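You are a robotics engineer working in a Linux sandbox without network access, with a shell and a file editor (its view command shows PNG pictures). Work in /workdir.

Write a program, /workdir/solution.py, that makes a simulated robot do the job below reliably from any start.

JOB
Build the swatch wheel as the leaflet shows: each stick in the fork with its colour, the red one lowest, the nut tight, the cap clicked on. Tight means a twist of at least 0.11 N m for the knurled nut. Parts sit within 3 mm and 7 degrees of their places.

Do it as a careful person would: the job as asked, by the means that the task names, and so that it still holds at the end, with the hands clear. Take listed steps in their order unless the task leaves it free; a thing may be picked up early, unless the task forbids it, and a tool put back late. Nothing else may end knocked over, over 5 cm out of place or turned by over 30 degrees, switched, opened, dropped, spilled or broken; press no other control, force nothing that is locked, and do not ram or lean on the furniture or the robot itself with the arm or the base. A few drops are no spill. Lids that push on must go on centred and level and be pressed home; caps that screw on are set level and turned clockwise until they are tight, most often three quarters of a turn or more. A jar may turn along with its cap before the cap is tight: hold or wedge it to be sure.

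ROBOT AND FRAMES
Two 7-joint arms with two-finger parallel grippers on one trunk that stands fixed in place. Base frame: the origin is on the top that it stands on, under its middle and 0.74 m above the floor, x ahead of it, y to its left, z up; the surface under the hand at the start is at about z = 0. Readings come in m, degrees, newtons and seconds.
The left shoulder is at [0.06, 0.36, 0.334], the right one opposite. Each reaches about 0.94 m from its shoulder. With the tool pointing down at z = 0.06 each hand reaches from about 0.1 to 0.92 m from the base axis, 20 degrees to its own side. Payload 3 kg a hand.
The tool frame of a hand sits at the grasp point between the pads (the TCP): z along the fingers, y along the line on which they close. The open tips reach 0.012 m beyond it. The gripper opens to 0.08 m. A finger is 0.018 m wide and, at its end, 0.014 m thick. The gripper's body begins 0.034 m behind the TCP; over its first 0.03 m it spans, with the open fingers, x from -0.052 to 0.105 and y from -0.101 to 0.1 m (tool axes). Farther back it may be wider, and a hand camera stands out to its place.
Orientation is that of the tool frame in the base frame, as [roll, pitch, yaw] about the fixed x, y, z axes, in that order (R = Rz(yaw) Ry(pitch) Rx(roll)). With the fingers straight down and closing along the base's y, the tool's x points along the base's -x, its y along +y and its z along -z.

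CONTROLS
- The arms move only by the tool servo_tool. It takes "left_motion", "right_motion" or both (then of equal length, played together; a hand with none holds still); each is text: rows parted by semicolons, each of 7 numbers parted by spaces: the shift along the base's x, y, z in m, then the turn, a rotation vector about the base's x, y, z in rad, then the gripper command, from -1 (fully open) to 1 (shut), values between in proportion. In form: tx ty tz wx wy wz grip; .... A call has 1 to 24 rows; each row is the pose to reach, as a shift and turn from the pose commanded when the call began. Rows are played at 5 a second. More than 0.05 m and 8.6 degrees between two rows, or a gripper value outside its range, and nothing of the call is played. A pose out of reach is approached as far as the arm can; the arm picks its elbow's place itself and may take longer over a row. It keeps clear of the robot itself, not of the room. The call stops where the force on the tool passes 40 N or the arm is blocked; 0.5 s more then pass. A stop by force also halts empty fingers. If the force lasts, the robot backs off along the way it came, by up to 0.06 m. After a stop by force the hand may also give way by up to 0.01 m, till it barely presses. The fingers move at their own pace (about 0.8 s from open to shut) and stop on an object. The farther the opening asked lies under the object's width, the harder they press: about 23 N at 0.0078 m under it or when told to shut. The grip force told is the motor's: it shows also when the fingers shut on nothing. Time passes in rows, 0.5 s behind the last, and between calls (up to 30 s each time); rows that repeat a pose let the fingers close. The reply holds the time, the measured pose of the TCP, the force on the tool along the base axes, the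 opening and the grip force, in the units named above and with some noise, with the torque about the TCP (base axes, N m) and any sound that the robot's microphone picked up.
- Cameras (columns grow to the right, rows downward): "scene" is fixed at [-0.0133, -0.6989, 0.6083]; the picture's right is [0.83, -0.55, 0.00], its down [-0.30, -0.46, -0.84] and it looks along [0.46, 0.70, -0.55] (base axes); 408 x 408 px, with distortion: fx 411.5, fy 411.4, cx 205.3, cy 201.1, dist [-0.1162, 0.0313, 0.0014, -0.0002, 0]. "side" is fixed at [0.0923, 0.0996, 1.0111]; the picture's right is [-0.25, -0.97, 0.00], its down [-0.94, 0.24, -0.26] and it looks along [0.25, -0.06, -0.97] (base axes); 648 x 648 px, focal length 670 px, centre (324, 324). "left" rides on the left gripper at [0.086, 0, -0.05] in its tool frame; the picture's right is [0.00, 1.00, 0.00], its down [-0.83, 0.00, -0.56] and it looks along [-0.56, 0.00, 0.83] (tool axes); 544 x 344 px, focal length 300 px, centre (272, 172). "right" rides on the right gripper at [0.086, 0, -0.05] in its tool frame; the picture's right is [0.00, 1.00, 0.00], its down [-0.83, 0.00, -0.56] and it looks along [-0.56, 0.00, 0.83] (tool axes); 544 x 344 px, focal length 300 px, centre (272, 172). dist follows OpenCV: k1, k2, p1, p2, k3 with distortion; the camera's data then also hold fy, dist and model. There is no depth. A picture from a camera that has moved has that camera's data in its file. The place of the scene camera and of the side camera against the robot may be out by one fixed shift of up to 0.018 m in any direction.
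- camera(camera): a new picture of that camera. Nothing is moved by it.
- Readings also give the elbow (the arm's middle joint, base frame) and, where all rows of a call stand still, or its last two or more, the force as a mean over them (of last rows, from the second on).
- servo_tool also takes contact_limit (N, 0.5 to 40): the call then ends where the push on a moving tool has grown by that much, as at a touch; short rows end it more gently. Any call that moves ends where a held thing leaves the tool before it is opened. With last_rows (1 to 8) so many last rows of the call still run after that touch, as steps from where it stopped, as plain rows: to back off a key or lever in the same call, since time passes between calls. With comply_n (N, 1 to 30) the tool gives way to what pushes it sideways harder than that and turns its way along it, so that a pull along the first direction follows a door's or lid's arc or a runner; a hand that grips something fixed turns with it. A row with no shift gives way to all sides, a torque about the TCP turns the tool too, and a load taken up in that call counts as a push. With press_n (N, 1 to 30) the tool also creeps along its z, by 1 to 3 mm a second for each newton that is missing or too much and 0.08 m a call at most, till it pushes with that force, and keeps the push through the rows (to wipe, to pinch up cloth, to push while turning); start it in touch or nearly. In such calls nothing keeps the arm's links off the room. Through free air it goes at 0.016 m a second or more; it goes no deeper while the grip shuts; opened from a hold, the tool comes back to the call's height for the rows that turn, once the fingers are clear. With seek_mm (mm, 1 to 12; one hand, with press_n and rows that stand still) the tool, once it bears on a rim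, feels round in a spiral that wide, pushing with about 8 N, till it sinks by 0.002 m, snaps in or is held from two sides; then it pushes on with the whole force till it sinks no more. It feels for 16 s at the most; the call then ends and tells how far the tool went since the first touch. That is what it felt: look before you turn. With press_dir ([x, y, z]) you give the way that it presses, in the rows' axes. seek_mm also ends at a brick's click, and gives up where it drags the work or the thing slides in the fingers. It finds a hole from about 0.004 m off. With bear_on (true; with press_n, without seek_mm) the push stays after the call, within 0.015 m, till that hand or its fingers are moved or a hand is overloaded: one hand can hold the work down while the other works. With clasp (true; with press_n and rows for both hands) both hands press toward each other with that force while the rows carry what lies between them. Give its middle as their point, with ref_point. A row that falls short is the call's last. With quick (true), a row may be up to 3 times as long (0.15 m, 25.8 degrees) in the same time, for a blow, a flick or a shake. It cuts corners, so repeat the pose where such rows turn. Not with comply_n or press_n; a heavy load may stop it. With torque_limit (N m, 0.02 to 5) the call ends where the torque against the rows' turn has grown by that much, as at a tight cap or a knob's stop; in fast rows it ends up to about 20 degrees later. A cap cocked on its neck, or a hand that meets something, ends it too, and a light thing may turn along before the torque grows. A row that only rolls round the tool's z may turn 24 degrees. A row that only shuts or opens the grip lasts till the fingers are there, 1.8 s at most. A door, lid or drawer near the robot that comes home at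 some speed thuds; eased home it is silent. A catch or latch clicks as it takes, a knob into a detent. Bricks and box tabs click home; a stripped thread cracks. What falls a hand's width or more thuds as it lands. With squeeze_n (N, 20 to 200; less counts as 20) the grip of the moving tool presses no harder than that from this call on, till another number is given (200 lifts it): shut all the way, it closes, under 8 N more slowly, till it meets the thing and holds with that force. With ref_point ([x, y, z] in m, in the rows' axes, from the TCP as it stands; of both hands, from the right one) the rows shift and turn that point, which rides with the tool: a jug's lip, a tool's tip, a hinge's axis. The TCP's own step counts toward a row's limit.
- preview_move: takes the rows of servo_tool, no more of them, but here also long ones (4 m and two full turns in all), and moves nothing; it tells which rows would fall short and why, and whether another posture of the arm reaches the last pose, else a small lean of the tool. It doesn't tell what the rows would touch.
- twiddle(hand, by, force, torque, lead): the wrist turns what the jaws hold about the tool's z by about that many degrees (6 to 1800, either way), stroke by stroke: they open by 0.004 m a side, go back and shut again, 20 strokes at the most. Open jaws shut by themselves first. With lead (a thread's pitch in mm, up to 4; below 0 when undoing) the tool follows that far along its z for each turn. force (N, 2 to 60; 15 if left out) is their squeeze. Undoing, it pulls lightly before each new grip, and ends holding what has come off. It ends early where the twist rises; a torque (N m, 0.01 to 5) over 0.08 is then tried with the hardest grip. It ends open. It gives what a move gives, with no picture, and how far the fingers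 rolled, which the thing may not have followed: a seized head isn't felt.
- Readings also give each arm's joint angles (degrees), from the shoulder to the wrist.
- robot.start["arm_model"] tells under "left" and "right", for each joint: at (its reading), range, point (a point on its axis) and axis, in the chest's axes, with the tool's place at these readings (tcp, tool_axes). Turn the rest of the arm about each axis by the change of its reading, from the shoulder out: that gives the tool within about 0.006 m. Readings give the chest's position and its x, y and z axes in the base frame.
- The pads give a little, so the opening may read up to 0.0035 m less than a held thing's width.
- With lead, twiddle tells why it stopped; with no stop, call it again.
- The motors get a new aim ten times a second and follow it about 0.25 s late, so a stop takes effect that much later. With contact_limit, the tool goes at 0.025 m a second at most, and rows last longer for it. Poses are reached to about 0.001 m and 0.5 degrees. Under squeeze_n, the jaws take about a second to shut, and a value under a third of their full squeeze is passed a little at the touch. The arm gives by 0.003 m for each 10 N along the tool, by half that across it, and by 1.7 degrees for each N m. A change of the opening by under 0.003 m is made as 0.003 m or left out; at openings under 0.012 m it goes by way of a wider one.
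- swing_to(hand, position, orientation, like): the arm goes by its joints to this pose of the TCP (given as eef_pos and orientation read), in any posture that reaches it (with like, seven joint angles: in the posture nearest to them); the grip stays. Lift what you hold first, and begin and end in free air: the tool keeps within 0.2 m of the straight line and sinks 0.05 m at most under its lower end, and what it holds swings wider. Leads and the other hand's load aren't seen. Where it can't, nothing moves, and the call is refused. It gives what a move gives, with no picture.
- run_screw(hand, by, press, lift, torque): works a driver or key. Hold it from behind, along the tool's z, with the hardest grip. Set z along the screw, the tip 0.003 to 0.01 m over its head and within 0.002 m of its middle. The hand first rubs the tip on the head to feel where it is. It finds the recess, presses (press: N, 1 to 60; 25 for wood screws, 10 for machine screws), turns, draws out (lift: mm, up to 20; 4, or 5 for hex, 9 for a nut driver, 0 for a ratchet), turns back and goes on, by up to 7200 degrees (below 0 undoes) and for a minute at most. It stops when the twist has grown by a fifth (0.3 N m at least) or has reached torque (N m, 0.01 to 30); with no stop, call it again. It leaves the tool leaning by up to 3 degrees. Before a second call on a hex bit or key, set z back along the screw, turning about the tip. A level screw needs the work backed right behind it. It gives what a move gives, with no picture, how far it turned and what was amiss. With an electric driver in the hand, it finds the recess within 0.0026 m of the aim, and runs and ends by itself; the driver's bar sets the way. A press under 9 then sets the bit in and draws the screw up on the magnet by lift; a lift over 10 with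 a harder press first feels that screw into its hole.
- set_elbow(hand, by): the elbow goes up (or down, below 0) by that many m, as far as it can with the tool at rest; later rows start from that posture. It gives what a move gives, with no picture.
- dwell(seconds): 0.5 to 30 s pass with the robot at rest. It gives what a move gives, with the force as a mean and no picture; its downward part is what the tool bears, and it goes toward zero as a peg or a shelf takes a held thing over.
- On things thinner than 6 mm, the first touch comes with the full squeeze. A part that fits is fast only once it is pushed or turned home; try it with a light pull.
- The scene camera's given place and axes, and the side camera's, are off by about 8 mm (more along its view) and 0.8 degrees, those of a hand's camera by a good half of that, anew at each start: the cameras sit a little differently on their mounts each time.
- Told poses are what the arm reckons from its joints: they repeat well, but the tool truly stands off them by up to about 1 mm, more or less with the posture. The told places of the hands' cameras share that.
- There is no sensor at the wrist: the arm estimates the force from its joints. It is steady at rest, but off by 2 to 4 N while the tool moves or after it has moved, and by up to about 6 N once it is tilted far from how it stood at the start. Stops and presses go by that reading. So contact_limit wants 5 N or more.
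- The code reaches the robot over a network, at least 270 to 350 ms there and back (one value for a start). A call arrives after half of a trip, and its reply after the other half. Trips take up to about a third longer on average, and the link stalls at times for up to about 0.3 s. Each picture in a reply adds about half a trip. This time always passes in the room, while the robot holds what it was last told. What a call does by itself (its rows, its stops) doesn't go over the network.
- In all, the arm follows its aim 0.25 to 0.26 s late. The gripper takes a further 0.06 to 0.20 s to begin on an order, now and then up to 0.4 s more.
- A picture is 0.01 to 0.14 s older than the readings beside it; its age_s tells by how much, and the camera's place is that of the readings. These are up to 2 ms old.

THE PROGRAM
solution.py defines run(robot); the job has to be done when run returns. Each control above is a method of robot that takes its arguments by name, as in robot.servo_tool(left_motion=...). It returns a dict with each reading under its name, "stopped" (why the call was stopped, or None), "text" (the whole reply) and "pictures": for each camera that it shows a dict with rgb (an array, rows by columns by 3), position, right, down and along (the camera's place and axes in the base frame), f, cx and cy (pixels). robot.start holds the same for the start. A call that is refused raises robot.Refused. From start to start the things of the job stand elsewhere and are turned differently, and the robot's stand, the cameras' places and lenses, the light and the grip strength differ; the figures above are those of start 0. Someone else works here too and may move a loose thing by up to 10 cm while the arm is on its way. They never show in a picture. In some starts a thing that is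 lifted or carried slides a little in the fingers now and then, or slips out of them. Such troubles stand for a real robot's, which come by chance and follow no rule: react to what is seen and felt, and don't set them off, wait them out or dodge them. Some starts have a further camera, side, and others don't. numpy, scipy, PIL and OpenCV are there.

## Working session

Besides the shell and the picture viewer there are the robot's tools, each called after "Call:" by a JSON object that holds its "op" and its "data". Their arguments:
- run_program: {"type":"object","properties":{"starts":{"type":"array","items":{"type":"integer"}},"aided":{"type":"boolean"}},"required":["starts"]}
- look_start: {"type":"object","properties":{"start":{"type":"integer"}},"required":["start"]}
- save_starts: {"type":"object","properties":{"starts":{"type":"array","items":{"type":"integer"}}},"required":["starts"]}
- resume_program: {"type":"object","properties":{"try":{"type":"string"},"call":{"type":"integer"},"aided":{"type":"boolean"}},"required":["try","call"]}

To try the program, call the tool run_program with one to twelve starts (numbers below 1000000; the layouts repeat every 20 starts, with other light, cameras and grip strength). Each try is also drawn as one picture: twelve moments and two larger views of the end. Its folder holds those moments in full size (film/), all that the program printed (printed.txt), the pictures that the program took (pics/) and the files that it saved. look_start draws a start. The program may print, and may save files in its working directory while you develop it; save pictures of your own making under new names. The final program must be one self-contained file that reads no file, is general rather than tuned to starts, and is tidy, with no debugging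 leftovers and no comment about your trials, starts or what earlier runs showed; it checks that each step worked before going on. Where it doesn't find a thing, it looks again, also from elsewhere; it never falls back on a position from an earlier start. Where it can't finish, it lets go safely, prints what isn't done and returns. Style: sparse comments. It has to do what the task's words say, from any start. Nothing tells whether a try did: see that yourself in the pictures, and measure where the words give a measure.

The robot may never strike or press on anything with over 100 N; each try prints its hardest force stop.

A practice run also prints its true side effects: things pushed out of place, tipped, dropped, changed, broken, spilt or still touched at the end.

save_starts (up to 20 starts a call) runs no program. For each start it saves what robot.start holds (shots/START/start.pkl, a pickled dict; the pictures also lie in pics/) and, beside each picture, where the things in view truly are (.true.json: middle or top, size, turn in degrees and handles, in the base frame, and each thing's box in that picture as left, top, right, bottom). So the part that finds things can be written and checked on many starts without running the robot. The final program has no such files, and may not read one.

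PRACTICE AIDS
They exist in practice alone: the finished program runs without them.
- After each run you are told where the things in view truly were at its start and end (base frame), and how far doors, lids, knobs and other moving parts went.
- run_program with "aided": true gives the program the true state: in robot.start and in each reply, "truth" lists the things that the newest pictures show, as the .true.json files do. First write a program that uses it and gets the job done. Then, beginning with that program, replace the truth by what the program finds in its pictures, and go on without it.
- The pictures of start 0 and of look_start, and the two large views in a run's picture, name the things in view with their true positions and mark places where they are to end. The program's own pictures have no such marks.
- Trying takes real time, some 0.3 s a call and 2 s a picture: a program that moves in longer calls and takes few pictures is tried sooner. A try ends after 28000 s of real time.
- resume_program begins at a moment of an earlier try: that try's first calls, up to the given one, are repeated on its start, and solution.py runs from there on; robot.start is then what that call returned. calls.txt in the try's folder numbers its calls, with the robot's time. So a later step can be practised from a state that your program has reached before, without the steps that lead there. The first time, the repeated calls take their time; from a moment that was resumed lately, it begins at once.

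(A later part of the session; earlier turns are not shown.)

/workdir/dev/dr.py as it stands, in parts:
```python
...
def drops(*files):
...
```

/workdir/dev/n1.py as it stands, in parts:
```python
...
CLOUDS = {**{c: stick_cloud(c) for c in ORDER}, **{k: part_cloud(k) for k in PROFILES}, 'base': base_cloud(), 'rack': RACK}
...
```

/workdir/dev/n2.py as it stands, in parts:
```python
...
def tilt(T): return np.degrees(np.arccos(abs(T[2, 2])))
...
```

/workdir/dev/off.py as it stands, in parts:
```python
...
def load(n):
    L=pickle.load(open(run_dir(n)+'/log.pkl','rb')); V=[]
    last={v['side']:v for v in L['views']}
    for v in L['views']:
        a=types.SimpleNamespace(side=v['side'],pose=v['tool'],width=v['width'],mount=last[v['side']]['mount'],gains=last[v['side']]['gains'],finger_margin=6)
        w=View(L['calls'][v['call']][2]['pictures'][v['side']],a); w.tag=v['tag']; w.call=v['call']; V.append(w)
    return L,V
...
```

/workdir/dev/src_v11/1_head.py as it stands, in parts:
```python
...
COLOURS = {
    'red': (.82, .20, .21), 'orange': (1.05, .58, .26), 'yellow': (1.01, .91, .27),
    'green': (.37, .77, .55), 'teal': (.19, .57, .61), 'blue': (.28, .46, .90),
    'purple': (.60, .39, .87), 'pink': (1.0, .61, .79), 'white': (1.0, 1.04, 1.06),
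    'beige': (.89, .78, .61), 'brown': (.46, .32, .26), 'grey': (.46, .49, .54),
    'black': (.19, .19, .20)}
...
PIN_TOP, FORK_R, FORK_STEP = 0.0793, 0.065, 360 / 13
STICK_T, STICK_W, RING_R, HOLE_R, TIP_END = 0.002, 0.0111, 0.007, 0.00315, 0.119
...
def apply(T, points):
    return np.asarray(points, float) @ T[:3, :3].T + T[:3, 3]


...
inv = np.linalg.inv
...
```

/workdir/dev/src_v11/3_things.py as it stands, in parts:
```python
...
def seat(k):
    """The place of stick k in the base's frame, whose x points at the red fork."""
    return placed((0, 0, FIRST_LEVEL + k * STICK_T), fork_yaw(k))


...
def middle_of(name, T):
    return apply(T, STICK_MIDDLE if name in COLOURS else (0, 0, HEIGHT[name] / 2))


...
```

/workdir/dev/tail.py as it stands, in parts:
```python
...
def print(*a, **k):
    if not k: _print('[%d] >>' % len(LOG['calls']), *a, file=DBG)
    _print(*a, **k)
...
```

```bash
cd /workdir; cat dev/n1.py dev/n2.py dev/n3.py; cat dev/soak.py dev/sk.sh dev/dr.py
```

```text
from dr import *
KINDS = ORDER + ['shaft', 'plate', 'wood', 'pin', 'collar', 'washer', 'nut', 'cap', 'top', 'other']
SP = 0.001
def span(a, b): return np.linspace(a, b, int(round((b - a) / SP)) + 1)
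def tagged(P, kind): return np.c_[P, np.full(len(P), KINDS.index(kind))]
def disc(radius, levels, centre=(0, 0), inner=0.0):
    P = grid(span(-radius, radius), span(-radius, radius), levels)
    r = length(P[:, :2]); return P[(r <= radius) & (r >= inner)] + (*centre, 0)
def stick_cloud(colour):
    shaft = np.vstack([disc(RING_R, (-0.0008, 0.0008), inner=HOLE_R), grid(span(0.006, 0.084), span(-0.0053, 0.0053), (-0.0008, 0.0008))])
    tip = disc(0.019, (-0.0008, 0.002))[::2] * (1, 0.0072 / 0.019, 1) + (TIP_END - 0.019, 0, 0)
    return np.vstack([tagged(shaft, 'shaft'), tagged(tip[tip[:, 0] > 0.084], colour)])
def part_cloud(kind):
    R, Z = np.transpose(PROFILES[kind])
    return tagged(np.vstack([circle(np.interp(z, Z, R), z, count=72)[:, :3] for z in span(Z[0], Z[-1])] + [disc(R[0], Z[:1]), disc(R[-1], Z[-1:])]), kind)
def base_cloud():
    rows = [tagged(np.vstack([disc(PLATE_R - 0.001, [PLATE_TOP - 0.0004])] + [circle(PLATE_R, z, count=560)[:, :3] for z in span(0.001, 0.01)]), 'plate'),
            tagged(disc(0.0026, span(PLATE_TOP, PIN_TOP)), 'pin')]
    for k, colour in enumerate(ORDER):
        fork = grid(span(FORK_R - 0.003, FORK_R + 0.003), span(-0.009, 0.009), span(PLATE_TOP - seat(k)[2, 3], 0.008))
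        rows += [tagged(apply(seat(k), fork[(fork[:, 2] < -0.001) | (abs(fork[:, 1]) > 0.0064)]), 'plate'),
                 tagged(disc(DOT_R, [PLATE_TOP], DOTS[k, :2]), 'shaft'), tagged(disc(DOT_R - 0.001, [PLATE_TOP + 0.0002], DOTS[k, :2]), colour)]
    return np.vstack(rows)
RACK = tagged(np.vstack([grid(span(-0.008, 0.095), span(-0.02, 0.02), [-0.011])] + [grid(span(x - 0.004, x + 0.004), span(-0.02, 0.02), (-0.008, -0.005, -0.001)) for x in RAILS]), 'wood')
CLOUDS = {**{c: stick_cloud(c) for c in ORDER}, **{k: part_cloud(k) for k in PROFILES}, 'base': base_cloud(), 'rack': RACK}
def scene(items): return np.vstack([np.c_[apply(T, CLOUDS[n][:, :3]), CLOUDS[n][:, 3]] for n, T in items])
def items_of(d):
    it = [('base', d.base)] + [('rack', T) for T in d.racks] + list(d.loose.items()) + [(ORDER[k], d.base @ seat(k)) for k in range(d.stack)]
    return it + [(p, d.base @ shift(z=HOME_LEVEL[p])) for p in PROFILES if PARTS.index(p) < PARTS.index(d.name)]
def render(view, cloud):
    u, v = view.project(cloud[:, :3]).round().astype(int).T; h, w = view.rgb.shape[:2]
    ok = (u >= 0) & (u < w) & (v >= 0) & (v < h)
    code = np.full((h, w), KINDS.index('top'), np.float32)
    np.maximum.at(code, (v[ok], u[ok]), (cloud[ok, 2] * 1e4).round() * 32 + cloud[ok, 3])
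    n = int(SP * view.focal[0] / (view.eye[2] - 0.05) * 1.2 + 0.5) | 1
    code = cv2.morphologyEx(code, cv2.MORPH_CLOSE, np.ones((n + 2, n + 2)))
    return code // 32 * 1e-4, (code % 32).astype(int)
if __name__ == '__main__':
    D = drops(); print({k: len(v) for k, v in CLOUDS.items()})
    S = {k: [] for k in KINDS}; ims = []
    for d in D:
        c = scene(items_of(d))
        for i, v in enumerate(d.V):
            H, C = render(v, c); log = np.log(v.image(0.7) + 8); clear = v.open_area() > 0.5
            top = np.median(log[(C == KINDS.index('top')) & clear & (abs(log[..., 2] - log[..., 0] - 0.3) < 0.15)], 0).mean()
            for j, k in enumerate(KINDS):
                m = cv2.erode(((C == j) & clear).astype('uint8'), np.ones((3, 3))) > 0
                if m.sum() > 10: S[k].append(log[m][np.random.randint(m.sum(), size=60)] - top)
            if d.id in ('307/2', '310/1') and i in (0, 5):
                pal = np.random.default_rng(1).integers(0, 255, (32, 3)); im = draw(v, [], rot=False)
                e = cv2.morphologyEx(C.astype('uint8'), cv2.MORPH_GRADIENT, np.ones((2, 2))) > 0; im[e] = im[e] // 2 + (0, 0, 127); ims.append(im)
    for k, s in S.items():
        if s:
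            s = np.vstack(s); f = np.c_[s[:, 0] - s[:, 1], s[:, 1] - s[:, 2], s.mean(1)]
            print('%7s' % k, *[np.percentile(f[:, i], (5, 25, 50, 75, 95)) for i in range(3)])
    mont(ims, 2, (816, 516), '/workdir/view/a.png')
from n1 import *
import n1
WHITE = np.array([1.23, 1.31, 1.34])
def rel(rg, gb, li, top=110.):
    g = li - (rg - gb) / 3; return (np.exp([g + rg, g, g - gb]) * (top + 8) - 8) / top / WHITE
SHADES = {**COLOURS, 'shaft': (1, 1, 1), 'plate': (.2, .2, .21), 'wood': (.7, .57, .4), 'pin': (.7, .7, .71), 'collar': (.6, .6, .6),
          'washer': (1.03, .72, .87), 'nut': (.76, .59, .29), 'cap': (.2, .35, .3), 'top': (.67, .78, .89), 'other': (1, 1, 1)}
def facets(name):
    """Rows: a point of the surface, its normal times its area, and its kind."""
    if name in COLOURS:
        rows = []
        for x in np.arange(-0.005, TIP_END, 0.004):
            w = 0.0072 * np.sqrt(max(0, 1 - ((x - 0.1) / 0.019) ** 2)) if x > 0.087 else max(STICK_W / 2 * (x > 0), np.sqrt(max(0, RING_R ** 2 - x * x)))
            kind = KINDS.index(name if x > 0.085 else 'shaft')
            for side in (-1, 1):
                rows += [(x, y * w, side * 0.001, 0, 0, side * 0.004 * 2 * w / 3, kind) for y in (-0.7, 0, 0.7) if np.hypot(x, y * w) > HOLE_R]
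                rows.append((x, side * w, 0, 0, side * 0.004 * STICK_T, 0, kind))
        return np.array(rows)
    R, Z = np.transpose(PROFILES[name]); rows = []
    for z in Z[0] + (Z[-1] - Z[0]) * np.array([1, 3, 5, 7]) / 8:
        P = circle(np.interp(z, Z, R), z, count=16)[:, :3]; rows.append(np.c_[P, P * (1, 1, 0) * 2 * np.pi / 16 * (Z[-1] - Z[0]) / 4])
    for i, side in ((0, -1), (-1, 1)):
        for part in (0.5, 0.85):
            rows.append(np.c_[circle(part * R[i], Z[i], count=14)[:, :3], np.tile((0, 0, side * np.pi * R[i] ** 2 / 28), (14, 1))])
    return tagged(np.vstack(rows), name)
class Evidence:
    def __init__(self, view, cloud, name, leaflet):
        self.view = view
        self.cover, kinds = render(view, cloud)
        rgb, clear = view.image(0.7), view.open_area()
        if leaflet is not None:
            for side in (1,):
                c = apply(leaflet, [(x, y, z) for y in (-0.225, 0.225) for x, z in ((-0.008, 0), (0.05, 0.1))])
                c = apply(leaflet, grid((0, 1), np.linspace(-0.225, 0.225, 9), [0]) * 1) if 0 else c
                P = apply(leaflet, np.array([(t * LEAFLET_DEPTH - 0.006, y, t * LEAFLET_H) for t in np.linspace(0, 1, 15) for y in np.linspace(-0.222, 0.222, 15)]))
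                P = P[apply(inv(view.camera), P)[:, 2] > 0.02]
                if len(P) > 2: cv2.fillConvexPoly(clear, cv2.convexHull(view.project(P).astype(np.int32)), 0)
        log = np.log(rgb + 8)
        table = (kinds == KINDS.index('top')) & (clear > 0) & (abs(log[..., 2] - log[..., 0] - 0.33) < 0.12)
        level = np.median(rgb[table]) if table.sum() > 500 else 110
        def misfit(kind):
            want = np.log(np.array(SHADES[kind]) * WHITE * level + 8); step = log - want.astype(np.float32)
            light = step.mean(-1); hue = length(step - light[..., None])
            loose = 0.04 + 0.22 * length(want - want.mean() - (-0.045, 0.015, 0.03)) * (kind != 'top') + 1.2 / (rgb.mean(-1) + 8)
            return (hue / loose) ** 2 + ((light + 0.1) / 0.36) ** 2
        known = np.full(kinds.shape, 9, np.float32)
        for j in np.unique(kinds):
            near = cv2.dilate((kinds == j).astype(np.uint8), np.ones((3, 3))) > 0
            known[near] = np.minimum(known, misfit(KINDS[j]))[near]
        self.maps = {KINDS.index(k): (np.tanh((known - misfit(k)) / 4) * clear).astype(np.float32) for k in ([name, 'shaft'] if name in COLOURS else [name])}
        self.smooth(0.001)
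    def smooth(self, size):
        s = max(0.5, size * self.view.focal[0] / self.view.eye[2]); self.soft = {k: cv2.GaussianBlur(m, (0, 0), s) for k, m in self.maps.items()}
    def at(self, P, kind):
        uv = self.view.project(P)
        return sample(self.soft[kind], uv) * np.clip((P[..., 2] - sample(self.cover, uv)) / 0.002 + 1, 0, 1)
def support(E, F, poses):
    total = 0
    for kind in np.unique(F[:, 6]):
        f = F[F[:, 6] == kind]
        P = np.einsum('nij,mj->nmi', poses[:, :3, :3], f[:, :3]) + poses[:, None, :3, 3]
        for e in E:
            to = e.view.eye - P.mean(1); to = np.einsum('nij,ni->nj', poses[:, :3, :3], to / length(to)[:, None])
            total = total + (e.at(P, int(kind)) * np.maximum(to @ f[:, 3:6].T, 0)).sum(1)
    return total / len(E) * 1e6
def make(points, rot):
    T = np.tile(np.eye(4), (len(points), 1, 1)); T[:, :3, :3], T[:, :3, 3] = rot.as_matrix(), points; return T
def improve(E, name, poses, rng, stages=((30, 0.004), (12, 0.002), (5, 0.001), (2, 0.0005))):
    F = facets(name); mid = shift(*middle_of(name, np.eye(4))); arms = np.array((0.006, 0.05, 0.05) if name in COLOURS else (0.008, 0.008, 1))
    for keep, size in stages:
        for e in E: e.smooth(size / 2)
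        s = support(E, F, poses); best = []
        for i in np.argsort(-s):
            if len(best) < keep and all(length(apply(poses[i], points_of(name)) - apply(poses[j], points_of(name))).max() > 2 * size for j in best): best.append(i)
            if len(best) == keep: break
        poses = poses[best]
        for _ in range(8):
            n = 240 // len(poses) + 6
            steps = rng.normal(0, size, (len(poses), n, 6)) * (rng.random((len(poses), n, 6)) < 0.5); steps[:, 0] = 0; steps = steps.reshape(-1, 6)
            trial = np.repeat(poses, n, 0) @ mid @ make(steps[:, :3], Rotation.from_rotvec(steps[:, 3:] / arms)) @ inv(mid)
            s = support(E, F, trial).reshape(-1, n); poses = trial.reshape(-1, n, 4, 4)[np.arange(len(s)), s.argmax(1)]
    s = s.max(1); return poses[np.argsort(-s)], np.sort(s)[::-1]
def hunt(E, name, centre, reach=0.2, cell=0.003):
    rng = np.random.default_rng(0)
    P = grid(np.arange(-reach, reach, cell), np.arange(-reach, reach, cell), np.arange(0.001, 0.08, cell)) + (centre[0], centre[1], 0)
    for e in E: e.smooth(0.0015 if name in COLOURS else 0.004)
    s = sum(e.at(P, KINDS.index('shaft' if name in COLOURS else name)) for e in E)
    top = np.argsort(-s)[:1500]; top = top[s[top] > max(0.3, 0.35 * s.max())]
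    if len(top) < 2: return None, None
    a, b = (P[rng.choice(top, 20000, p=s[top] ** 2 / (s[top] ** 2).sum())] for _ in range(2))
    if name in COLOURS:
        ok = (length(b - a) > 0.015) & (length(b - a) < 0.09); a, b = a[ok][:4000], b[ok][:4000]; n = len(a); x = (b - a) / length(b - a)[:, None]
        if not n: return None, None
        rot = Rotation.from_euler('ZYX', np.c_[np.arctan2(x[:, 1], x[:, 0]), -np.arcsin(x[:, 2]), rng.uniform(-np.pi / 2, np.pi / 2, n) * (rng.random(n) < 0.6)])
        poses = make(a - x * (rng.random(n) * (0.09 - length(b - a)) - 0.005)[:, None], rot)
    else:
        n = 1500; rot = Rotation.from_euler('ZY', np.c_[rng.uniform(-np.pi, np.pi, n), rng.choice([0, 0, np.pi / 2], n) + rng.normal(0, 0.2, n)])
        poses = make(a[:n], rot) @ shift(z=-HEIGHT[name] / 2)
    return improve(E, name, poses, rng)
def tilt(T): return np.degrees(np.arccos(abs(T[2, 2])))
def report(d, T):
    if d.truth is None: return 'at %s' % (middle_of(d.name, T) * 1e3).round()
    t = d.truth; c = apply(T, (0.0555, 0, 0)) if d.name in COLOURS else middle_of(d.name, T)
    return 'd%s yaw %4.0f tilt %3.0f/%3.0f' % (((c - t['centre']) * 1e3).round().astype(int), wrap(yaw_of(T) - t['yaw']) if d.name in COLOURS else 0, tilt(T), min(t['tilt'], 180 - t['tilt']))
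if __name__ == '__main__':
    print({k: rel(*v).round(2) for k, v in dict(plate=(-.03, -.06, -1.18), wood=(.12, .28, -.3), washer=(.27, -.19, .09), nut=(.16, .57, -.31), cap=(-.44, .12, -.84), top=(-.2, -.15, 0)).items()})
    out = {}
    for d in drops():
        if sys.argv[1:] and d.id not in sys.argv[1:]: continue
        t0 = time.process_time(); c = scene(items_of(d)); E = [Evidence(v, c, d.name, d.leaflet) for v in d.V]
        poses, s = hunt(E[:4], d.name, d.base[:3, 3])
        if poses is None: print(d.id, d.name, 'none'); continue
        p2, s2 = improve(E, d.name, poses, np.random.default_rng(1), ((2, 0.001), (1, 0.0004))); out[d.id] = p2[0]
        print(d.id, '%-7s' % d.name, s.round(), report(d, poses[0]), '|', s2.round(), report(d, p2[0]), '%.0fs' % (time.process_time() - t0))
    pickle.dump(out, open('/tmp/n2.pkl', 'wb'))
from n2 import *
import off
def find_edges2(view, T, outline, reach, _f=find_edges):
    if getattr(view, 'cover', None) is not None:
        P = apply(T, outline[:, :3]); outline = outline[P[:, 2] > sample(view.cover, view.project(P)) - 0.003]
    return _f(view, T, outline, reach)
off.find_edges = find_edges2
def polish(E, name, T):
    for e in E: e.view.cover = cv2.dilate(e.cover, np.ones((3, 3)))
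    V = [e.view for e in E]
    if name in COLOURS: return fit_outline(V, stick_outline, T, (0.002, 0.001, 0.0015, 15, 1.5, 1), (3, 3, 2, 1.5))
    return fit_outline(V, partial(part_outline, name), T, (0.001, 0.001, 0.0015, 10, 10, 0.1), (3, 3, 2, 1.5))
if __name__ == '__main__':
    R = pickle.load(open('/tmp/n2.pkl', 'rb')); out = {}
    for d in drops():
        c = scene(items_of(d)); E = [Evidence(v, c, d.name, d.leaflet) for v in d.V]; line = ''
        for T in (R[d.id], R[d.id] @ shift(*middle_of(d.name, np.eye(4))) @ turn('x', 180) @ shift(*-middle_of(d.name, np.eye(4)))):
            T, share = polish(E, d.name, T); line += ' | %s %s %.2f s%4.0f' % (report(d, T), 'up' if T[2, 2] > 0 else 'dn', share, support(E, facets(d.name), T[None])[0])
            if share > out.get(d.id, (0, 0))[1]: out[d.id] = T, share
        print(d.id, '%-7s' % d.name, line, d.truth and d.truth['tilt'] > 90)
    pickle.dump(out, open('/tmp/n3.pkl', 'wb'))

SOAK = dict(n=0, armed=False, rng=None, first=None, out=[])
FIRSTS = globals().get('FIRSTS', ['collar', 'red', 'yellow', 'teal', 'purple', 'white', 'brown', 'black', 'grey', 'washer', 'nut', 'cap'])
EXTRA_VIEWS = globals().get('EXTRA_VIEWS', True)
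class Dropped(Trouble): pass
def told(name):
    for c in LOG['calls'][::-1][:40]:
        if c[0] == 'camera':
            for t in c[2].get('truth') or []:
                if name in t['name'].split(): return t
def rng_of(job):
    if SOAK['rng'] is None:
        SOAK['rng'] = np.random.default_rng(int(job.robot.start['pictures']['left']['rgb'].astype(int).sum()) + globals().get('SEED', 0))
    return SOAK['rng']
_carry = Job.carry
def carry(self, arm, T, joints=None):
    if SOAK['armed'] and sys._getframe(1).f_code.co_name.startswith('thread'):
        rng, room, name = rng_of(self), self.room, arm.holds
        qs = np.linspace(arm.joints, joints, 40)
        near = [q for q in qs if length(middle_of(name, arm.forward(q)[0] @ arm.held)[:2] - room.base[:2, 3]) < 0.145]
        for _ in range(20):
            q = near[rng.integers(len(near))]
            U = shift(*rng.uniform(-0.015, 0.015, 2), rng.uniform(0, 0.02)) @ arm.forward(q)[0] @ spin(rng.normal(0, 0.1, 3))
            found = arm.solve(U, q)
            if found and room.clearance(arm, arm.body(found[0], arm.opening, arm.load), room.other(arm).home_body) > 0: break
        else: U, found = arm.forward(q)[0], [q]
        room.go(arm, U, found[0]); arm.move(); self.check_held(arm)
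        arm.move(opening=arm.width + 0.005); arm.move(opening=0.0)
        SOAK['n'] += 1; SOAK['armed'] = False
        snap(self, 'drop%d %s' % (SOAK['n'], name))
        raise Dropped(name)
    _carry(self, arm, T, joints)
Job.carry = carry
def extra_views(self, name):
    room = self.room; arm = room.last; keep = arm.pose.copy(), arm.joints.copy(), arm.holds
    arm.holds = None; arm.move(opening=0.02); v0 = len(LOG['views'])
    list(self.lookout.views_of(room.base[:3, 3] + (0, 0, 0.02), 0.25, 4, 10)); t = told(name)
    if t and length(np.array(t['centre'][:2]) - room.base[:2, 3]) < 0.17:
        list(self.lookout.views_of(np.array(t['centre']), 0.16, 3, 10))
    LOG.setdefault('drops', []).append(dict(n=SOAK['n'], name=name, views=(v0, len(LOG['views'])), truth=told(name), base=room.base.copy(), stack=room.stack, leaflet=room.leaflet, racks=room.racks, loose=dict(room.loose)))
    room.go(arm, keep[0], keep[1]); arm.move(opening=0.0, rest=4); arm.holds = keep[2]
def where(self, name):
    t = told(name)
    if not t: return '?'
    x, y, z = apply(inv(self.room.base), t['centre'])
    return 'r%.0f k%.1f z%.0f t%.0f' % (np.hypot(x, y) * 1e3, -np.degrees(np.arctan2(y, x)) / FORK_STEP % 13, z * 1e3, t['tilt'])
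def short(t):
    t = str(t)
    for k, v in (('not where', 'moved'), ('missed', 'miss'), ('slipped', 'slip'), ('left the tool', 'left'), ('nowhere', 'unseen'), ('cannot be reached', 'unreach'), ('force on the tool', 'touch'), ('not in its place', 'notin')):
        if k in t: return v + ('(base)' if 'base' in t else '')
    return t[:50]
_plain = Job.attempt
def attempt(self, step):
    if not step.title.startswith('fit'): return _plain(self, step)
    name, room = step.thing, self.room
    if SOAK['first'] is None:
        W = pickle.load(open('/workdir/dev/world.pkl', 'rb'))
        lay = min(range(20), key=lambda i: length(np.asarray(W[i]['base'])[:2, 3] - room.base[:2, 3]) + length(np.asarray(W[i]['leaf'])[:2, 3] - room.leaflet[:2, 3]))
        SOAK['first'] = FIRSTS[lay % len(FIRSTS)]
    quota = 0 if PARTS.index(name) < PARTS.index(SOAK['first']) else globals().get('QUOTA', {}).get(name, 1 if name in ORDER[:-1] and name != SOAK['first'] else 3)
    if SOAK['n'] >= globals().get('MOST', 7): quota = 0
    pending, line, self.setbacks = SOAK.pop('resume', False), None, 0
    if not pending: snap(self, label(step)); self.last_grasp = None
    def flush(result):
        if line is not None: _print(line[0], ' '.join(line[1:]), result)
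    while self.setbacks < globals().get('TRIES', 5):
        try:
            if pending: pending = False; quota = globals().get('AGAIN', 0) + 1; raise Dropped(name)
            SOAK['armed'] = quota > 0
            if not (self.setbacks and self.recover(name)): step.action()
            flush('OK'); SOAK['armed'] = False
            return True
        except Dropped:
            flush('OK'); quota -= 1; self.setbacks = 1
            if EXTRA_VIEWS:
                try: extra_views(self, name)
                except Trouble: pass
            line = ['D%d %s' % (SOAK['n'], name)]
            if EXTRA_VIEWS: line[0] += ' ' + where(self, name)
        except (Trouble, self.robot.Refused) as t:
            dbg('>> Setback', t); self.setbacks += 1
            if line is None: _print('Setback', short(t))
            else: line.append(short(t))
    flush('FAIL')
    return False
Job.attempt = attempt
if REPLAY and REPLAY[1].startswith('drop'):
    _label = label
    def label(step):
        return REPLAY[1] if step.title.startswith('fit') and step.thing == REPLAY[1].split()[1] else _label(step)
    SOAK.update(resume=True, first='collar', n=int(REPLAY[1].split()[0][4:]))
#!/bin/bash
# sk.sh "SETTINGS" [RUN LABEL] : soak build
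cd /workdir; dev/build.sh "$2" "$3"; echo -e "$1" >> solution.py; cat dev/soak.py >> solution.py; python3 -m py_compile solution.py
from off import *
import os
def collect(prefixes,out):
    D=[]
    for d in sorted(sum((glob.glob('/workdir/runs/%s_*'%p) for p in prefixes),[])):
        if not os.path.exists(d+'/log.pkl'): continue
        L,V=load(d.split('/')[-1])
        for r in L.get('drops',[]):
            r=dict(r); r['id']='%s/%d'%(d[-3:],r['n']); r['run']=d.split('/')[-1]
            r['V']=[{**v.__dict__,'rgb':v.rgb.astype('uint8')} for v in V[r['views'][0]:r['views'][1]]]
            r['all']={t['name']:t for v in V[r['views'][0]:r['views'][1]] for t in L['calls'][v.call][2].get('truth') or []}
            r['truth']=next((t for n,t in r['all'].items() if r['name'] in n.split()),None); D.append(r)
    pickle.dump(D,open(out,'wb')); return D
def drops(*files):
    D=[]
    for f in files or sorted(glob.glob('/workdir/dev/drops*.pkl')):
        for r in pickle.load(open(f,'rb')):
            vs=[]
            for d in r['V']:
                v=object.__new__(View); v.__dict__.update(d); v.rgb=v.rgb.astype('float32'); vs.append(v)
            r['V']=vs; D.append(types.SimpleNamespace(**r))
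    return D
if __name__=='__main__': print(len(collect(sys.argv[2:],'/workdir/dev/drops%s.pkl'%sys.argv[1])))
```

```bash
cd /workdir/dev; cat off.py; cat tail.py; cat build.sh; ls /tmp/n2.pkl /tmp/n3.pkl; cat > n4.py <<'E'
from n2 import *
R = pickle.load(open('/tmp/n3.pkl', 'rb'))
def pol(d, P):
    x, y, z = apply(inv(d.base), P); return 'r%3.0f k%4.1f z%2.0f' % (np.hypot(x, y) * 1e3, -np.degrees(np.arctan2(y, x)) / FORK_STEP % 13, z * 1e3)
for d in drops():
    T, s = R[d.id]; P = apply(T, CLOUDS[d.name][:, :3]); cov = 0
    for k in range(d.stack):
        Q = apply(inv(d.base @ seat(k)), P); cov = cov + ((Q[:, 2] < 0) & (abs(Q[:, 1]) < 0.006) & (Q[:, 0] > 0) & (Q[:, 0] < TIP_END))
    print(d.id, '%-7s' % d.name, d.stack, (pol(d, T[:3, 3]) + ' > ' + pol(d, apply(T, (0.11, 0, 0)))) if d.name in COLOURS else pol(d, middle_of(d.name, T)), 'tilt %.0f' % tilt(T), 'covered %.2f' % np.mean(np.asarray(cov) > 0))
E
OMP_NUM_THREADS=1 python3 n4.py
```

```text
import sys,glob,pickle,time,types; sys.path.insert(0,'/workdir/dev')
import numpy as np, cv2
dbg=dbg_view=lambda *a,**k:None
for f in sorted(glob.glob('/workdir/src/[1-8]*.py')): exec(compile(open(f).read(),f,'exec'))
from data import survey,truth,start
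from mont import mont
np.set_printoptions(precision=2,suppress=True,linewidth=170)
def told_pose(r,side):
    T=shift(*r[side+'_eef_pos']); T[:3,:3]=Rotation.from_euler('xyz',r[side+'_orientation'],degrees=True).as_matrix(); return T
def told_cam(p):
    T=shift(*p['position']); T[:3,:3]=Rotation.from_matrix(np.c_[p['right'],p['down'],p['along']]).as_matrix(); return T
def old_views(log):
    arms={}; out=[]
    for l in log:
        side=l['side']; pic=l['pic'] if 'pic' in l else l['pictures'][side]; T=told_pose(l['arm'],side)
        if side not in arms:
            m=np.median(pic['rgb'].reshape(-1,3),0)/TABLE_TINT
            arms[side]=types.SimpleNamespace(mount=inv(T)@told_cam(pic),gains=(m.mean()/m).astype('float32'),finger_margin=50,side=side)
        a=arms[side]; a.pose=T; a.width=l['arm'][side+'_gripper_width']; out.append(View(pic,a))
    return out
def draw(view,items,k=1,crop=None,rot=True):
    im=cv2.resize((255*(np.clip(view.image(),0,255)/255)**.8).astype('uint8')[:,:,::-1],None,fx=k,fy=k,interpolation=cv2.INTER_CUBIC)
    for P,col in items:
        for u,v in (view.project(P)+.5)*k-.5:
            if 0<=u<im.shape[1]-1 and 0<=v<im.shape[0]-1: im[int(round(v)),int(round(u))]=col
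    if crop is not None:
        u,v=((view.project(np.array(crop[0]))+.5)*k).astype(int); im=cv2.getRectSubPix(im,crop[1],(float(u),float(v)))
    return cv2.rotate(im,cv2.ROTATE_180) if rot else im
def run_dir(n): return sorted(glob.glob('/workdir/runs/%s*'%n))[-1]
def load(n):
    L=pickle.load(open(run_dir(n)+'/log.pkl','rb')); V=[]
    last={v['side']:v for v in L['views']}
    for v in L['views']:
        a=types.SimpleNamespace(side=v['side'],pose=v['tool'],width=v['width'],mount=last[v['side']]['mount'],gains=last[v['side']]['gains'],finger_margin=6)
        w=View(L['calls'][v['call']][2]['pictures'][v['side']],a); w.tag=v['tag']; w.call=v['call']; V.append(w)
    return L,V
def pts(T,o): return apply(T,o[:,:3])
def show(V,idx,cols=3,k=1,out='/workdir/view/a.png'):
    mont([draw(V[i],[]) for i in idx],cols,None if cols<=3 else (1632//cols,1032//cols),out,['%d %s'%(i,V[i].tag) for i in idx])
def recal(L,V,B=None,upto=None,verbose=False):
    B=L['base'] if B is None else B
    for side in ('left','right'):
        W=[v for v in V if v.arm.side==side]; seen=[]
        for v in W:
            if upto is not None and v.call>upto: continue
            b,sh=fit_base(v,B,loose=True)
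            if sh>.75 and v.colours(pts(b,base_outline(v,b,())))[1].mean()>.55: seen.append((v.tool,inv(v.camera)@b))
        told=W[0].arm.mount
        def misses(x):
            rows=[x[:3]/.01,x[3:6]/.015,x[8:9]/.0002]
            for tool,base in seen:
                e=inv(placed(x[6:9],x[9]))@tool@nudged(told,x)@base; far=length(base[:3,3])**2
                rows+=[e[:3,3]/(.0003+far*np.array([.003,.003,.008])),rotvec(e)/(.015,.015,.003)]
            return np.concatenate(rows)
        f=least_squares(misses,np.r_[np.zeros(6),B[:3,3],yaw_of(B)],loss='soft_l1',x_scale=[.001]*9+[.1])
        if verbose: print(side,len(seen),f.x[:9]*1e3,'cost %.1f'%f.cost)
        for v in W: v.arm.mount=nudged(told,f.x)
    return placed((*f.x[6:8],0),f.x[9])
def zoom(v,c,outl,size=270,span=.04):
    k=size/(span*300/length(v.eye-c)); im=draw(v,[],k,(c,(size,size)),rot=False)
    for P,col in outl:
        for u in (v.project(P)-v.project(c))*k+(size-1)/2: cv2.circle(im,tuple(int(round(a)) for a in u),1,col,-1)
    return cv2.rotate(im,cv2.ROTATE_180)
def zpart(v,kind,T,**k): return zoom(v,middle_of(kind,T),[(pts(T,part_outline(kind,v.eye_in(T))),(0,0,255))],**k)
def states(n):
    L,V=load(n); S=pickle.load(open(run_dir(n)+'/states.pkl','rb'))
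    for v,s in zip(V,S): v.s=types.SimpleNamespace(**s); v.run=n; v.arm.holds,v.arm.held=s['holds'],s['held']
    return L,V
RUNS=['036_start101','036_start102','036_start105','036_start115']+['038_start%d'%s for s in (103,106,107,108,109,110,111)]
def dataset(f='/workdir/dev/held.pkl'):
    out=[]
    for d in pickle.load(open(f,'rb')):
        v=object.__new__(View); v.__dict__.update(d); out.append(v)
    return out
def job_at(run,label,L=None):
    import io
    L=L or pickle.load(open(run_dir(run)+'/log.pkl','rb')); rb=types.SimpleNamespace(start=L['start'],Refused=KeyError)
    class U(pickle.Unpickler):
        def persistent_load(s,p): return rb if p=='robot' else globals()[p]
    job=U(io.BytesIO(L['snaps'][label][2])).load(); fresh=Job(rb)
    for a,b in list(zip(fresh.room.arms,job.room.arms))+[(getattr(fresh,n),getattr(job,n)) for n in ('room','lookout','planner')]+[(fresh,job)]:
        for k,v in a.__dict__.items(): b.__dict__.setdefault(k,v)
    return job
def desc(p): return p and '%s%d%s@%.0f(%.1f)'%(p.arm.side[0],p.grasp.lean,'s'*p.grasp.shallow,p.grasp.pose[0,3]*1e3,p.cost)
Grasp.__new__.__defaults__=(None,)


import pickle, sys, time, traceback
np.set_printoptions(precision=2, suppress=True, linewidth=200)
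LOG = dict(calls=[], views=[])
import io
DBG = io.StringIO()
_print = print
def print(*a, **k):
    if not k: _print('[%d] >>' % len(LOG['calls']), *a, file=DBG)
    _print(*a, **k)
def dbg(*a):
    print('[%d]' % len(LOG['calls']), *[round(v, 4) if isinstance(v, float) else v for v in a], file=DBG)
def dbg_view(v):
    f = sys._getframe(2)
    LOG['views'].append(dict(call=len(LOG['calls']) - 1, side=v.arm.side, tool=v.tool, width=v.width, mount=v.arm.mount, gains=v.arm.gains, tag='%s:%d' % (f.f_code.co_name, f.f_lineno)))
    dbg('view', len(LOG['views']) - 1, f.f_code.co_name)
class Recorder:
    def __init__(s, robot, start):
        s.robot, s.Refused, s.start = robot, robot.Refused, start
        LOG['start'] = start
    def __getattr__(s, name):
        def call(**kw):
            try: r = getattr(s.robot, name)(**kw)
            except s.Refused as e: r = str(e)
            LOG['calls'].append((name, kw, r))
            if isinstance(r, str): raise s.Refused(r)
            return r
        return call
class _P(pickle.Pickler):
    def persistent_id(s, o):
        if isinstance(o, Recorder): return 'robot'
        if isinstance(o, type) and o.__name__ in ('Job', 'Arm', 'Room', 'View', 'Lookout', 'Planner', 'Grasp', 'Plan'): return o.__name__
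    def reducer_override(s, o):
        if type(o).__name__ in ('Job', 'Arm', 'Room', 'View', 'Lookout', 'Planner'): return object.__new__, (type(o),), o.__dict__
        return NotImplemented
def freeze(job):
    f = io.BytesIO(); _P(f).dump(job); return f.getvalue()
def thaw(data, robot):
    class U(pickle.Unpickler):
        def persistent_load(s, p): return robot if p == 'robot' else globals()[p]
    return U(io.BytesIO(data)).load()
LOG['snaps'] = {}
def snap(job, name):
    LOG['snaps'][name] = (len(LOG['calls']), len(LOG['views']), freeze(job)); dbg('==== STEP', name)
_attempt, _steps, _init = Job.attempt, Job.steps, Job.__init__
def label(step):
    w = step.title.split()
    return {'find': 'survey', 'lay': 'ready ' + w[2], 'fit': w[2], 'tighten': 'tighten', 'click': 'press', 'clear': 'end'}[w[0]]
def attempt(self, step):
    snap(self, label(step)); return _attempt(self, step)
Job.attempt = attempt
_run = run
def run(robot):
    old = pickle.load(open(REPLAY[0], 'rb')) if REPLAY else None
    rec = Recorder(robot, old['start'] if old else robot.start)
    if old:
        n, nv, data = old['snaps'][REPLAY[1]]
        LOG['calls'], LOG['views'] = old['calls'][:n], old['views'][:nv]
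        def init(self, robot):
            _init(self, robot); other = thaw(data, robot)
            for a, b in list(zip(self.room.arms, other.room.arms)) + [(getattr(self, n), getattr(other, n)) for n in ('room', 'lookout', 'planner')]:
                for k, v in a.__dict__.items(): b.__dict__.setdefault(k, v)
            self.__dict__.update(other.__dict__)
        def steps(self):
            S = list(_steps(self)); names = [label(s) for s in S]
            S = S[names.index(REPLAY[1]):]
            return [s for s in S[:globals().get('STEPS', 99)]]
        Job.__init__, Job.steps = init, steps
    try: _run(rec)
    except Exception: print(traceback.format_exc()[-600:])
    finally:
        pickle.dump(LOG, open('log.pkl', 'wb')); open('dbg.txt', 'w').write(DBG.getvalue())
        print('calls', len(LOG['calls']), 'views', len(LOG['views']), 'cpu', round(time.process_time()))
Grasp.__new__.__defaults__=(None,)
#!/bin/bash
# build.sh [final | RUN SNAPNAME]   (prints the try and call for resume_program)
cd /workdir
if [ "$1" = final ]; then cat src/[1-8]*.py | grep -vE '^\s*(dbg(_view)?|snap)\(' > solution.py
else cat src/[1-8]*.py $EXTRA > solution.py
  if [ -n "$1" ]; then D=$(ls -d /workdir/runs/$1* | head -1); echo "REPLAY = ('$D/log.pkl', '$2')" >> solution.py
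    python3 -c "
import pickle,re
L=pickle.load(open('$D/log.pkl','rb')); n=L['snaps']['$2'][0]
print('$D'.split('/')[-1],'call',n,'refused before:',sum(isinstance(c[2],str) for c in L['calls'][:n]),'of',len(L['calls']),'calls.txt lines',len(open('$D/calls.txt').readlines()))"
  else echo "REPLAY = None" >> solution.py; fi
  cat dev/tail.py >> solution.py
fi
python3 -m py_compile solution.py && wc -l solution.py
/tmp/n2.pkl
/tmp/n3.pkl
300/1 collar  0 r 52 k 5.1 z17 tilt 5 covered 0.00
301/1 red     0 r 22 k 0.4 z45 > r123 k12.9 z 4 tilt 25 covered 0.00
301/2 orange  1 r133 k 9.8 z21 > r 26 k 8.8 z17 tilt 9 covered 0.00
301/3 yellow  2 r 11 k 3.9 z29 > r116 k 2.4 z 8 tilt 12 covered 0.00
301/4 green   3 r 28 k 2.9 z27 > r133 k 3.8 z 3 tilt 13 covered 0.00
301/5 teal    4 r 65 k 9.1 z50 > r 80 k 5.6 z43 tilt 5 covered 0.00
301/6 blue    5 r 13 k 4.8 z40 > r118 k 4.5 z 6 tilt 36 covered 0.00
302/1 yellow  2 r141 k 4.6 z 2 > r112 k 2.8 z 1 tilt 2 covered 0.00
302/2 yellow  2 r 16 k 2.9 z60 > r109 k 1.9 z 5 tilt 30 covered 0.00
302/3 yellow  2 r 56 k 0.8 z35 > r158 k 1.5 z 4 tilt 23 covered 0.01
302/4 green   3 r 40 k 2.6 z44 > r139 k 3.3 z 4 tilt 30 covered 0.00
302/5 teal    4 r 39 k 2.6 z44 > r139 k 3.3 z 5 tilt 30 covered 0.12
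302/6 blue    5 r 76 k 4.7 z15 > r184 k 5.0 z 2 tilt 9 covered 0.00
303/1 teal    4 r 39 k 9.0 z20 > r 90 k 5.1 z19 tilt 85 covered 0.00
304/1 purple  6 r  9 k 9.1 z38 > r109 k 5.8 z38 tilt 1 covered 0.00
304/2 purple  6 r 77 k 5.3 z35 > r182 k 5.4 z 3 tilt 19 covered 0.00
304/3 purple  6 r103 k12.3 z 2 > r135 k10.4 z 1 tilt 1 covered 0.00
304/4 pink    7 r 97 k 9.3 z 2 > r144 k 7.5 z 1 tilt 3 covered 0.00
304/5 white   8 r 48 k 3.3 z36 > r 88 k 7.0 z49 tilt 13 covered 0.00
304/6 beige   9 r107 k10.4 z 2 > r177 k 9.1 z 2 tilt 4 covered 0.00
305/1 white   8 r 32 k 3.5 z43 > r 98 k 7.3 z43 tilt 25 covered 0.00
305/2 white   8 r192 k 2.6 z 1 > r135 k 3.8 z 1 tilt 2 covered 0.00
305/3 beige   9 r137 k10.6 z 2 > r195 k 9.4 z 2 tilt 4 covered 0.00
305/4 brown   10 r133 k 3.8 z 1 > r193 k 2.6 z-3 tilt 6 covered 0.00
306/1 brown   10 r 61 k 3.7 z39 > r 60 k 8.3 z47 tilt 14 covered 0.00
306/2 brown   10 r 88 k 2.2 z35 > r 91 k12.5 z30 tilt 30 covered 0.00
306/3 brown   10 r 59 k 1.4 z32 > r 63 k10.0 z50 tilt 42 covered 0.00
307/1 black   12 r130 k 2.6 z 5 > r 38 k 1.5 z52 tilt 28 covered 0.00
307/2 black   12 r 77 k 3.5 z40 > r 37 k11.3 z28 tilt 15 covered 0.11
307/3 black   12 r 42 k 3.3 z36 > r 77 k11.7 z57 tilt 24 covered 0.00
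307/4 washer  13 r 41 k 2.1 z35 tilt 7 covered 0.00
307/5 washer  13 r 26 k 2.1 z35 tilt 6 covered 0.00
307/6 washer  13 r110 k 2.3 z 3 tilt 1 covered 0.13
308/1 grey    11 r148 k 2.4 z19 > r101 k 4.1 z 4 tilt 9 covered 0.21
308/2 grey    11 r 16 k 2.3 z38 > r 99 k11.0 z58 tilt 42 covered 0.00
309/1 washer  13 r 49 k10.0 z51 tilt 0 covered 0.00
309/2 washer  13 r 47 k 3.9 z38 tilt 1 covered 0.00
309/3 washer  13 r 45 k 1.5 z32 tilt 13 covered 0.11
310/1 nut     13 r 79 k 7.1 z44 tilt 10 covered 0.00
311/1 cap     13 r195 k 7.8 z 7 tilt 84 covered 0.00
311/2 cap     13 r124 k 1.2 z 9 tilt 62 covered 0.02
311/3 cap     13 r121 k 2.5 z 7 tilt 48 covered 0.00
```

```bash
cd /workdir; cat dev/ed.py; cat dev/lint.py; grep -h seated runs/0{36,38,4}*/dbg.txt runs/05*/dbg.txt runs/06*/dbg.txt 2>/dev/null | awk '{print $(NF-1)}' | sort -n | awk '{a[NR]=$1} END{print NR; for(i=1;i<=30;i++) printf "%s ", a[i]; print ""; print a[int(NR*.05)], a[int(NR*.1)], a[int(NR*.5)]}'; grep -n "src/" dev/*.sh dev/*.py | grep -v "^dev/src" | head
```

```text
def sub(path, a, b, n=1):
    s=open(path).read(); assert s.count(a)>=1, (path,a); open(path,'w').write(s.replace(a,b) if n==0 else s.replace(a,b,n))
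def between(path, a, b, new):
    s=open(path).read(); i=s.index(a); j=s.index(b,i) if b else len(s); open(path,'w').write(s[:i]+new+s[j:])
H,W,T,A,K,P,J=['/workdir/src/%s.py'%n for n in ('1_head','2_view','3_things','4_arm','5_look','6_plan','7_job')]
import ast,builtins,re,sys
s=open('/workdir/solution.py').read(); t=ast.parse(s)
stored={n.id for n in ast.walk(t) if isinstance(n,ast.Name) and not isinstance(n.ctx,ast.Load)}|{n.name for n in ast.walk(t) if isinstance(n,(ast.FunctionDef,ast.ClassDef,ast.ExceptHandler))}|{a.arg for a in ast.walk(t) if isinstance(a,ast.arg)}|{(a.asname or a.name) for a in ast.walk(t) if isinstance(a,ast.alias)}
loaded={n.id for n in ast.walk(t) if isinstance(n,ast.Name) and isinstance(n.ctx,ast.Load)}; attrs={n.attr for n in ast.walk(t) if isinstance(n,ast.Attribute) and isinstance(n.ctx,ast.Load)}
sattrs={n.attr for n in ast.walk(t) if isinstance(n,ast.Attribute) and not isinstance(n.ctx,ast.Load)}
print('undefined',loaded-stored-set(dir(builtins)))
print('unused',stored-loaded-attrs-{None}, sattrs-attrs)
own={n.attr for n in ast.walk(t) if isinstance(n,ast.Attribute) and re.search(r'(^|\.)(self|room|arm|lookout|planner|view)$',ast.unparse(n.value))}
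print('unknown attrs',own-stored-sattrs)
print('long',[i+1 for i,l in enumerate(s.split('\n')) if len(l)>125 and 'dbg' not in l])
589
0.1074 0.1265 0.1268 0.1422 0.144 0.1446 0.145 0.1455 0.1491 0.1661 0.1715 0.1729 0.174 0.1747 0.1787 0.1808 0.1843 0.1854 0.1871 0.1871 0.1909 0.2054 0.2089 0.2097 0.2111 0.2131 0.2145 0.2176 0.2269 0.2282 
0.2269 0.284 0.754
dev/build.sh:4:if [ "$1" = final ]; then cat src/[1-8]*.py | grep -vE '^\s*(dbg(_view)?|snap)\(' > solution.py
dev/build.sh:5:else cat src/[1-8]*.py $EXTRA > solution.py
dev/ed.py:5:H,W,T,A,K,P,J=['/workdir/src/%s.py'%n for n in ('1_head','2_view','3_things','4_arm','5_look','6_plan','7_job')]
dev/off.py:4:for f in sorted(glob.glob('/workdir/src/[1-8]*.py')): exec(compile(open(f).read(),f,'exec'))
```

```bash
cd /workdir; for f in runs/04[3-9]*/dbg.txt runs/05*/dbg.txt runs/06*/dbg.txt; do grep -B4 seated $f | awk -v f=$f '/view/{tag=$NF} /seated/{print $(NF-1), $NF, tag, f, $0}'; done 2>/dev/null > /tmp/seated.txt; awk '$3=="fit"' /tmp/seated.txt | sort -n | head -20; awk '$3=="fit"' /tmp/seated.txt | wc -l;  awk '$3=="fit"{print $1}' /tmp/seated.txt | sort -n | awk '{a[NR]=$1} END{print a[int(NR*.05)], a[int(NR*.1)], a[int(NR*.5)]}'
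```

```text
0.506 0.506 fit runs/062_start304/dbg.txt [973] seated [0. 0. 0.] 0.1718 0.506 0.506
0.5231 0.5231 fit runs/062_start309/dbg.txt [511] seated [ 0.   0.  -0.7] 0.1912 0.5231 0.5231
0.6025 0.6025 fit runs/047_start129/dbg.txt [546] seated [1.5 1.5 0.7] 0.1138 0.6025 0.6025
0.6178 0.6178 fit runs/047_start123/dbg.txt [385] seated [4.5 0.  0. ] None 0.6178 0.6178
0.6225 0.6225 fit runs/043_start123/dbg.txt [397] seated [6. 0. 0.] None 0.6225 0.6225
0.6263 0.6263 fit runs/062_start304/dbg.txt [948] seated [0. 0. 0.] 0.0198 0.6263 0.6263
0.6308 0.6308 fit runs/062_start307/dbg.txt [378] seated [0.  1.5 0. ] 0.0372 0.6308 0.6308
0.6364 0.6364 fit runs/049_start124/dbg.txt [517] seated [0. 0. 0.] 0.1857 0.6364 0.6364
0.6475 0.6475 fit runs/049_start129/dbg.txt [687] seated [0. 0. 0.] 0.0536 0.6475 0.6475
0.6625 0.6625 fit runs/062_start310/dbg.txt [354] seated [0.  1.5 0. ] 0.0907 0.6625 0.6625
0.6631 0.6631 fit runs/049_start124/dbg.txt [492] seated [0. 0. 0.] 0.0238 0.6631 0.6631
0.6639 0.6639 fit runs/049_start129/dbg.txt [499] seated [0. 0. 0.] 0.0806 0.6639 0.6639
0.6667 0.6667 fit runs/062_start307/dbg.txt [487] seated [0. 0. 0.] 0.0773 0.6667 0.6667
0.6708 0.6708 fit runs/062_start306/dbg.txt [344] seated [0. 0. 0.] 0.0907 0.6708 0.6708
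0.671 0.671 fit runs/047_start123/dbg.txt [364] seated [1.5 1.5 0. ] 0.0809 0.671 0.671
0.6724 0.6724 fit runs/062_start302/dbg.txt [1072] seated [0. 0. 0.] 0.1341 0.6724 0.6724
0.6747 0.6747 fit runs/049_start124/dbg.txt [468] seated [0. 0. 0.] 0.1375 0.6747 0.6747
0.6773 0.6773 fit runs/056_start224/dbg.txt [413] seated [3.  1.5 0. ] 0.0655 0.6773 0.6773
0.6816 0.6816 fit runs/049_start129/dbg.txt [520] seated [4.5 0.  0. ] 0.0293 0.6816 0.6816
0.6818 0.6818 fit runs/049_start129/dbg.txt [711] seated [0. 0. 0.] 0.0528 0.6818 0.6818
234
0.6631 0.6857 0.7805
```

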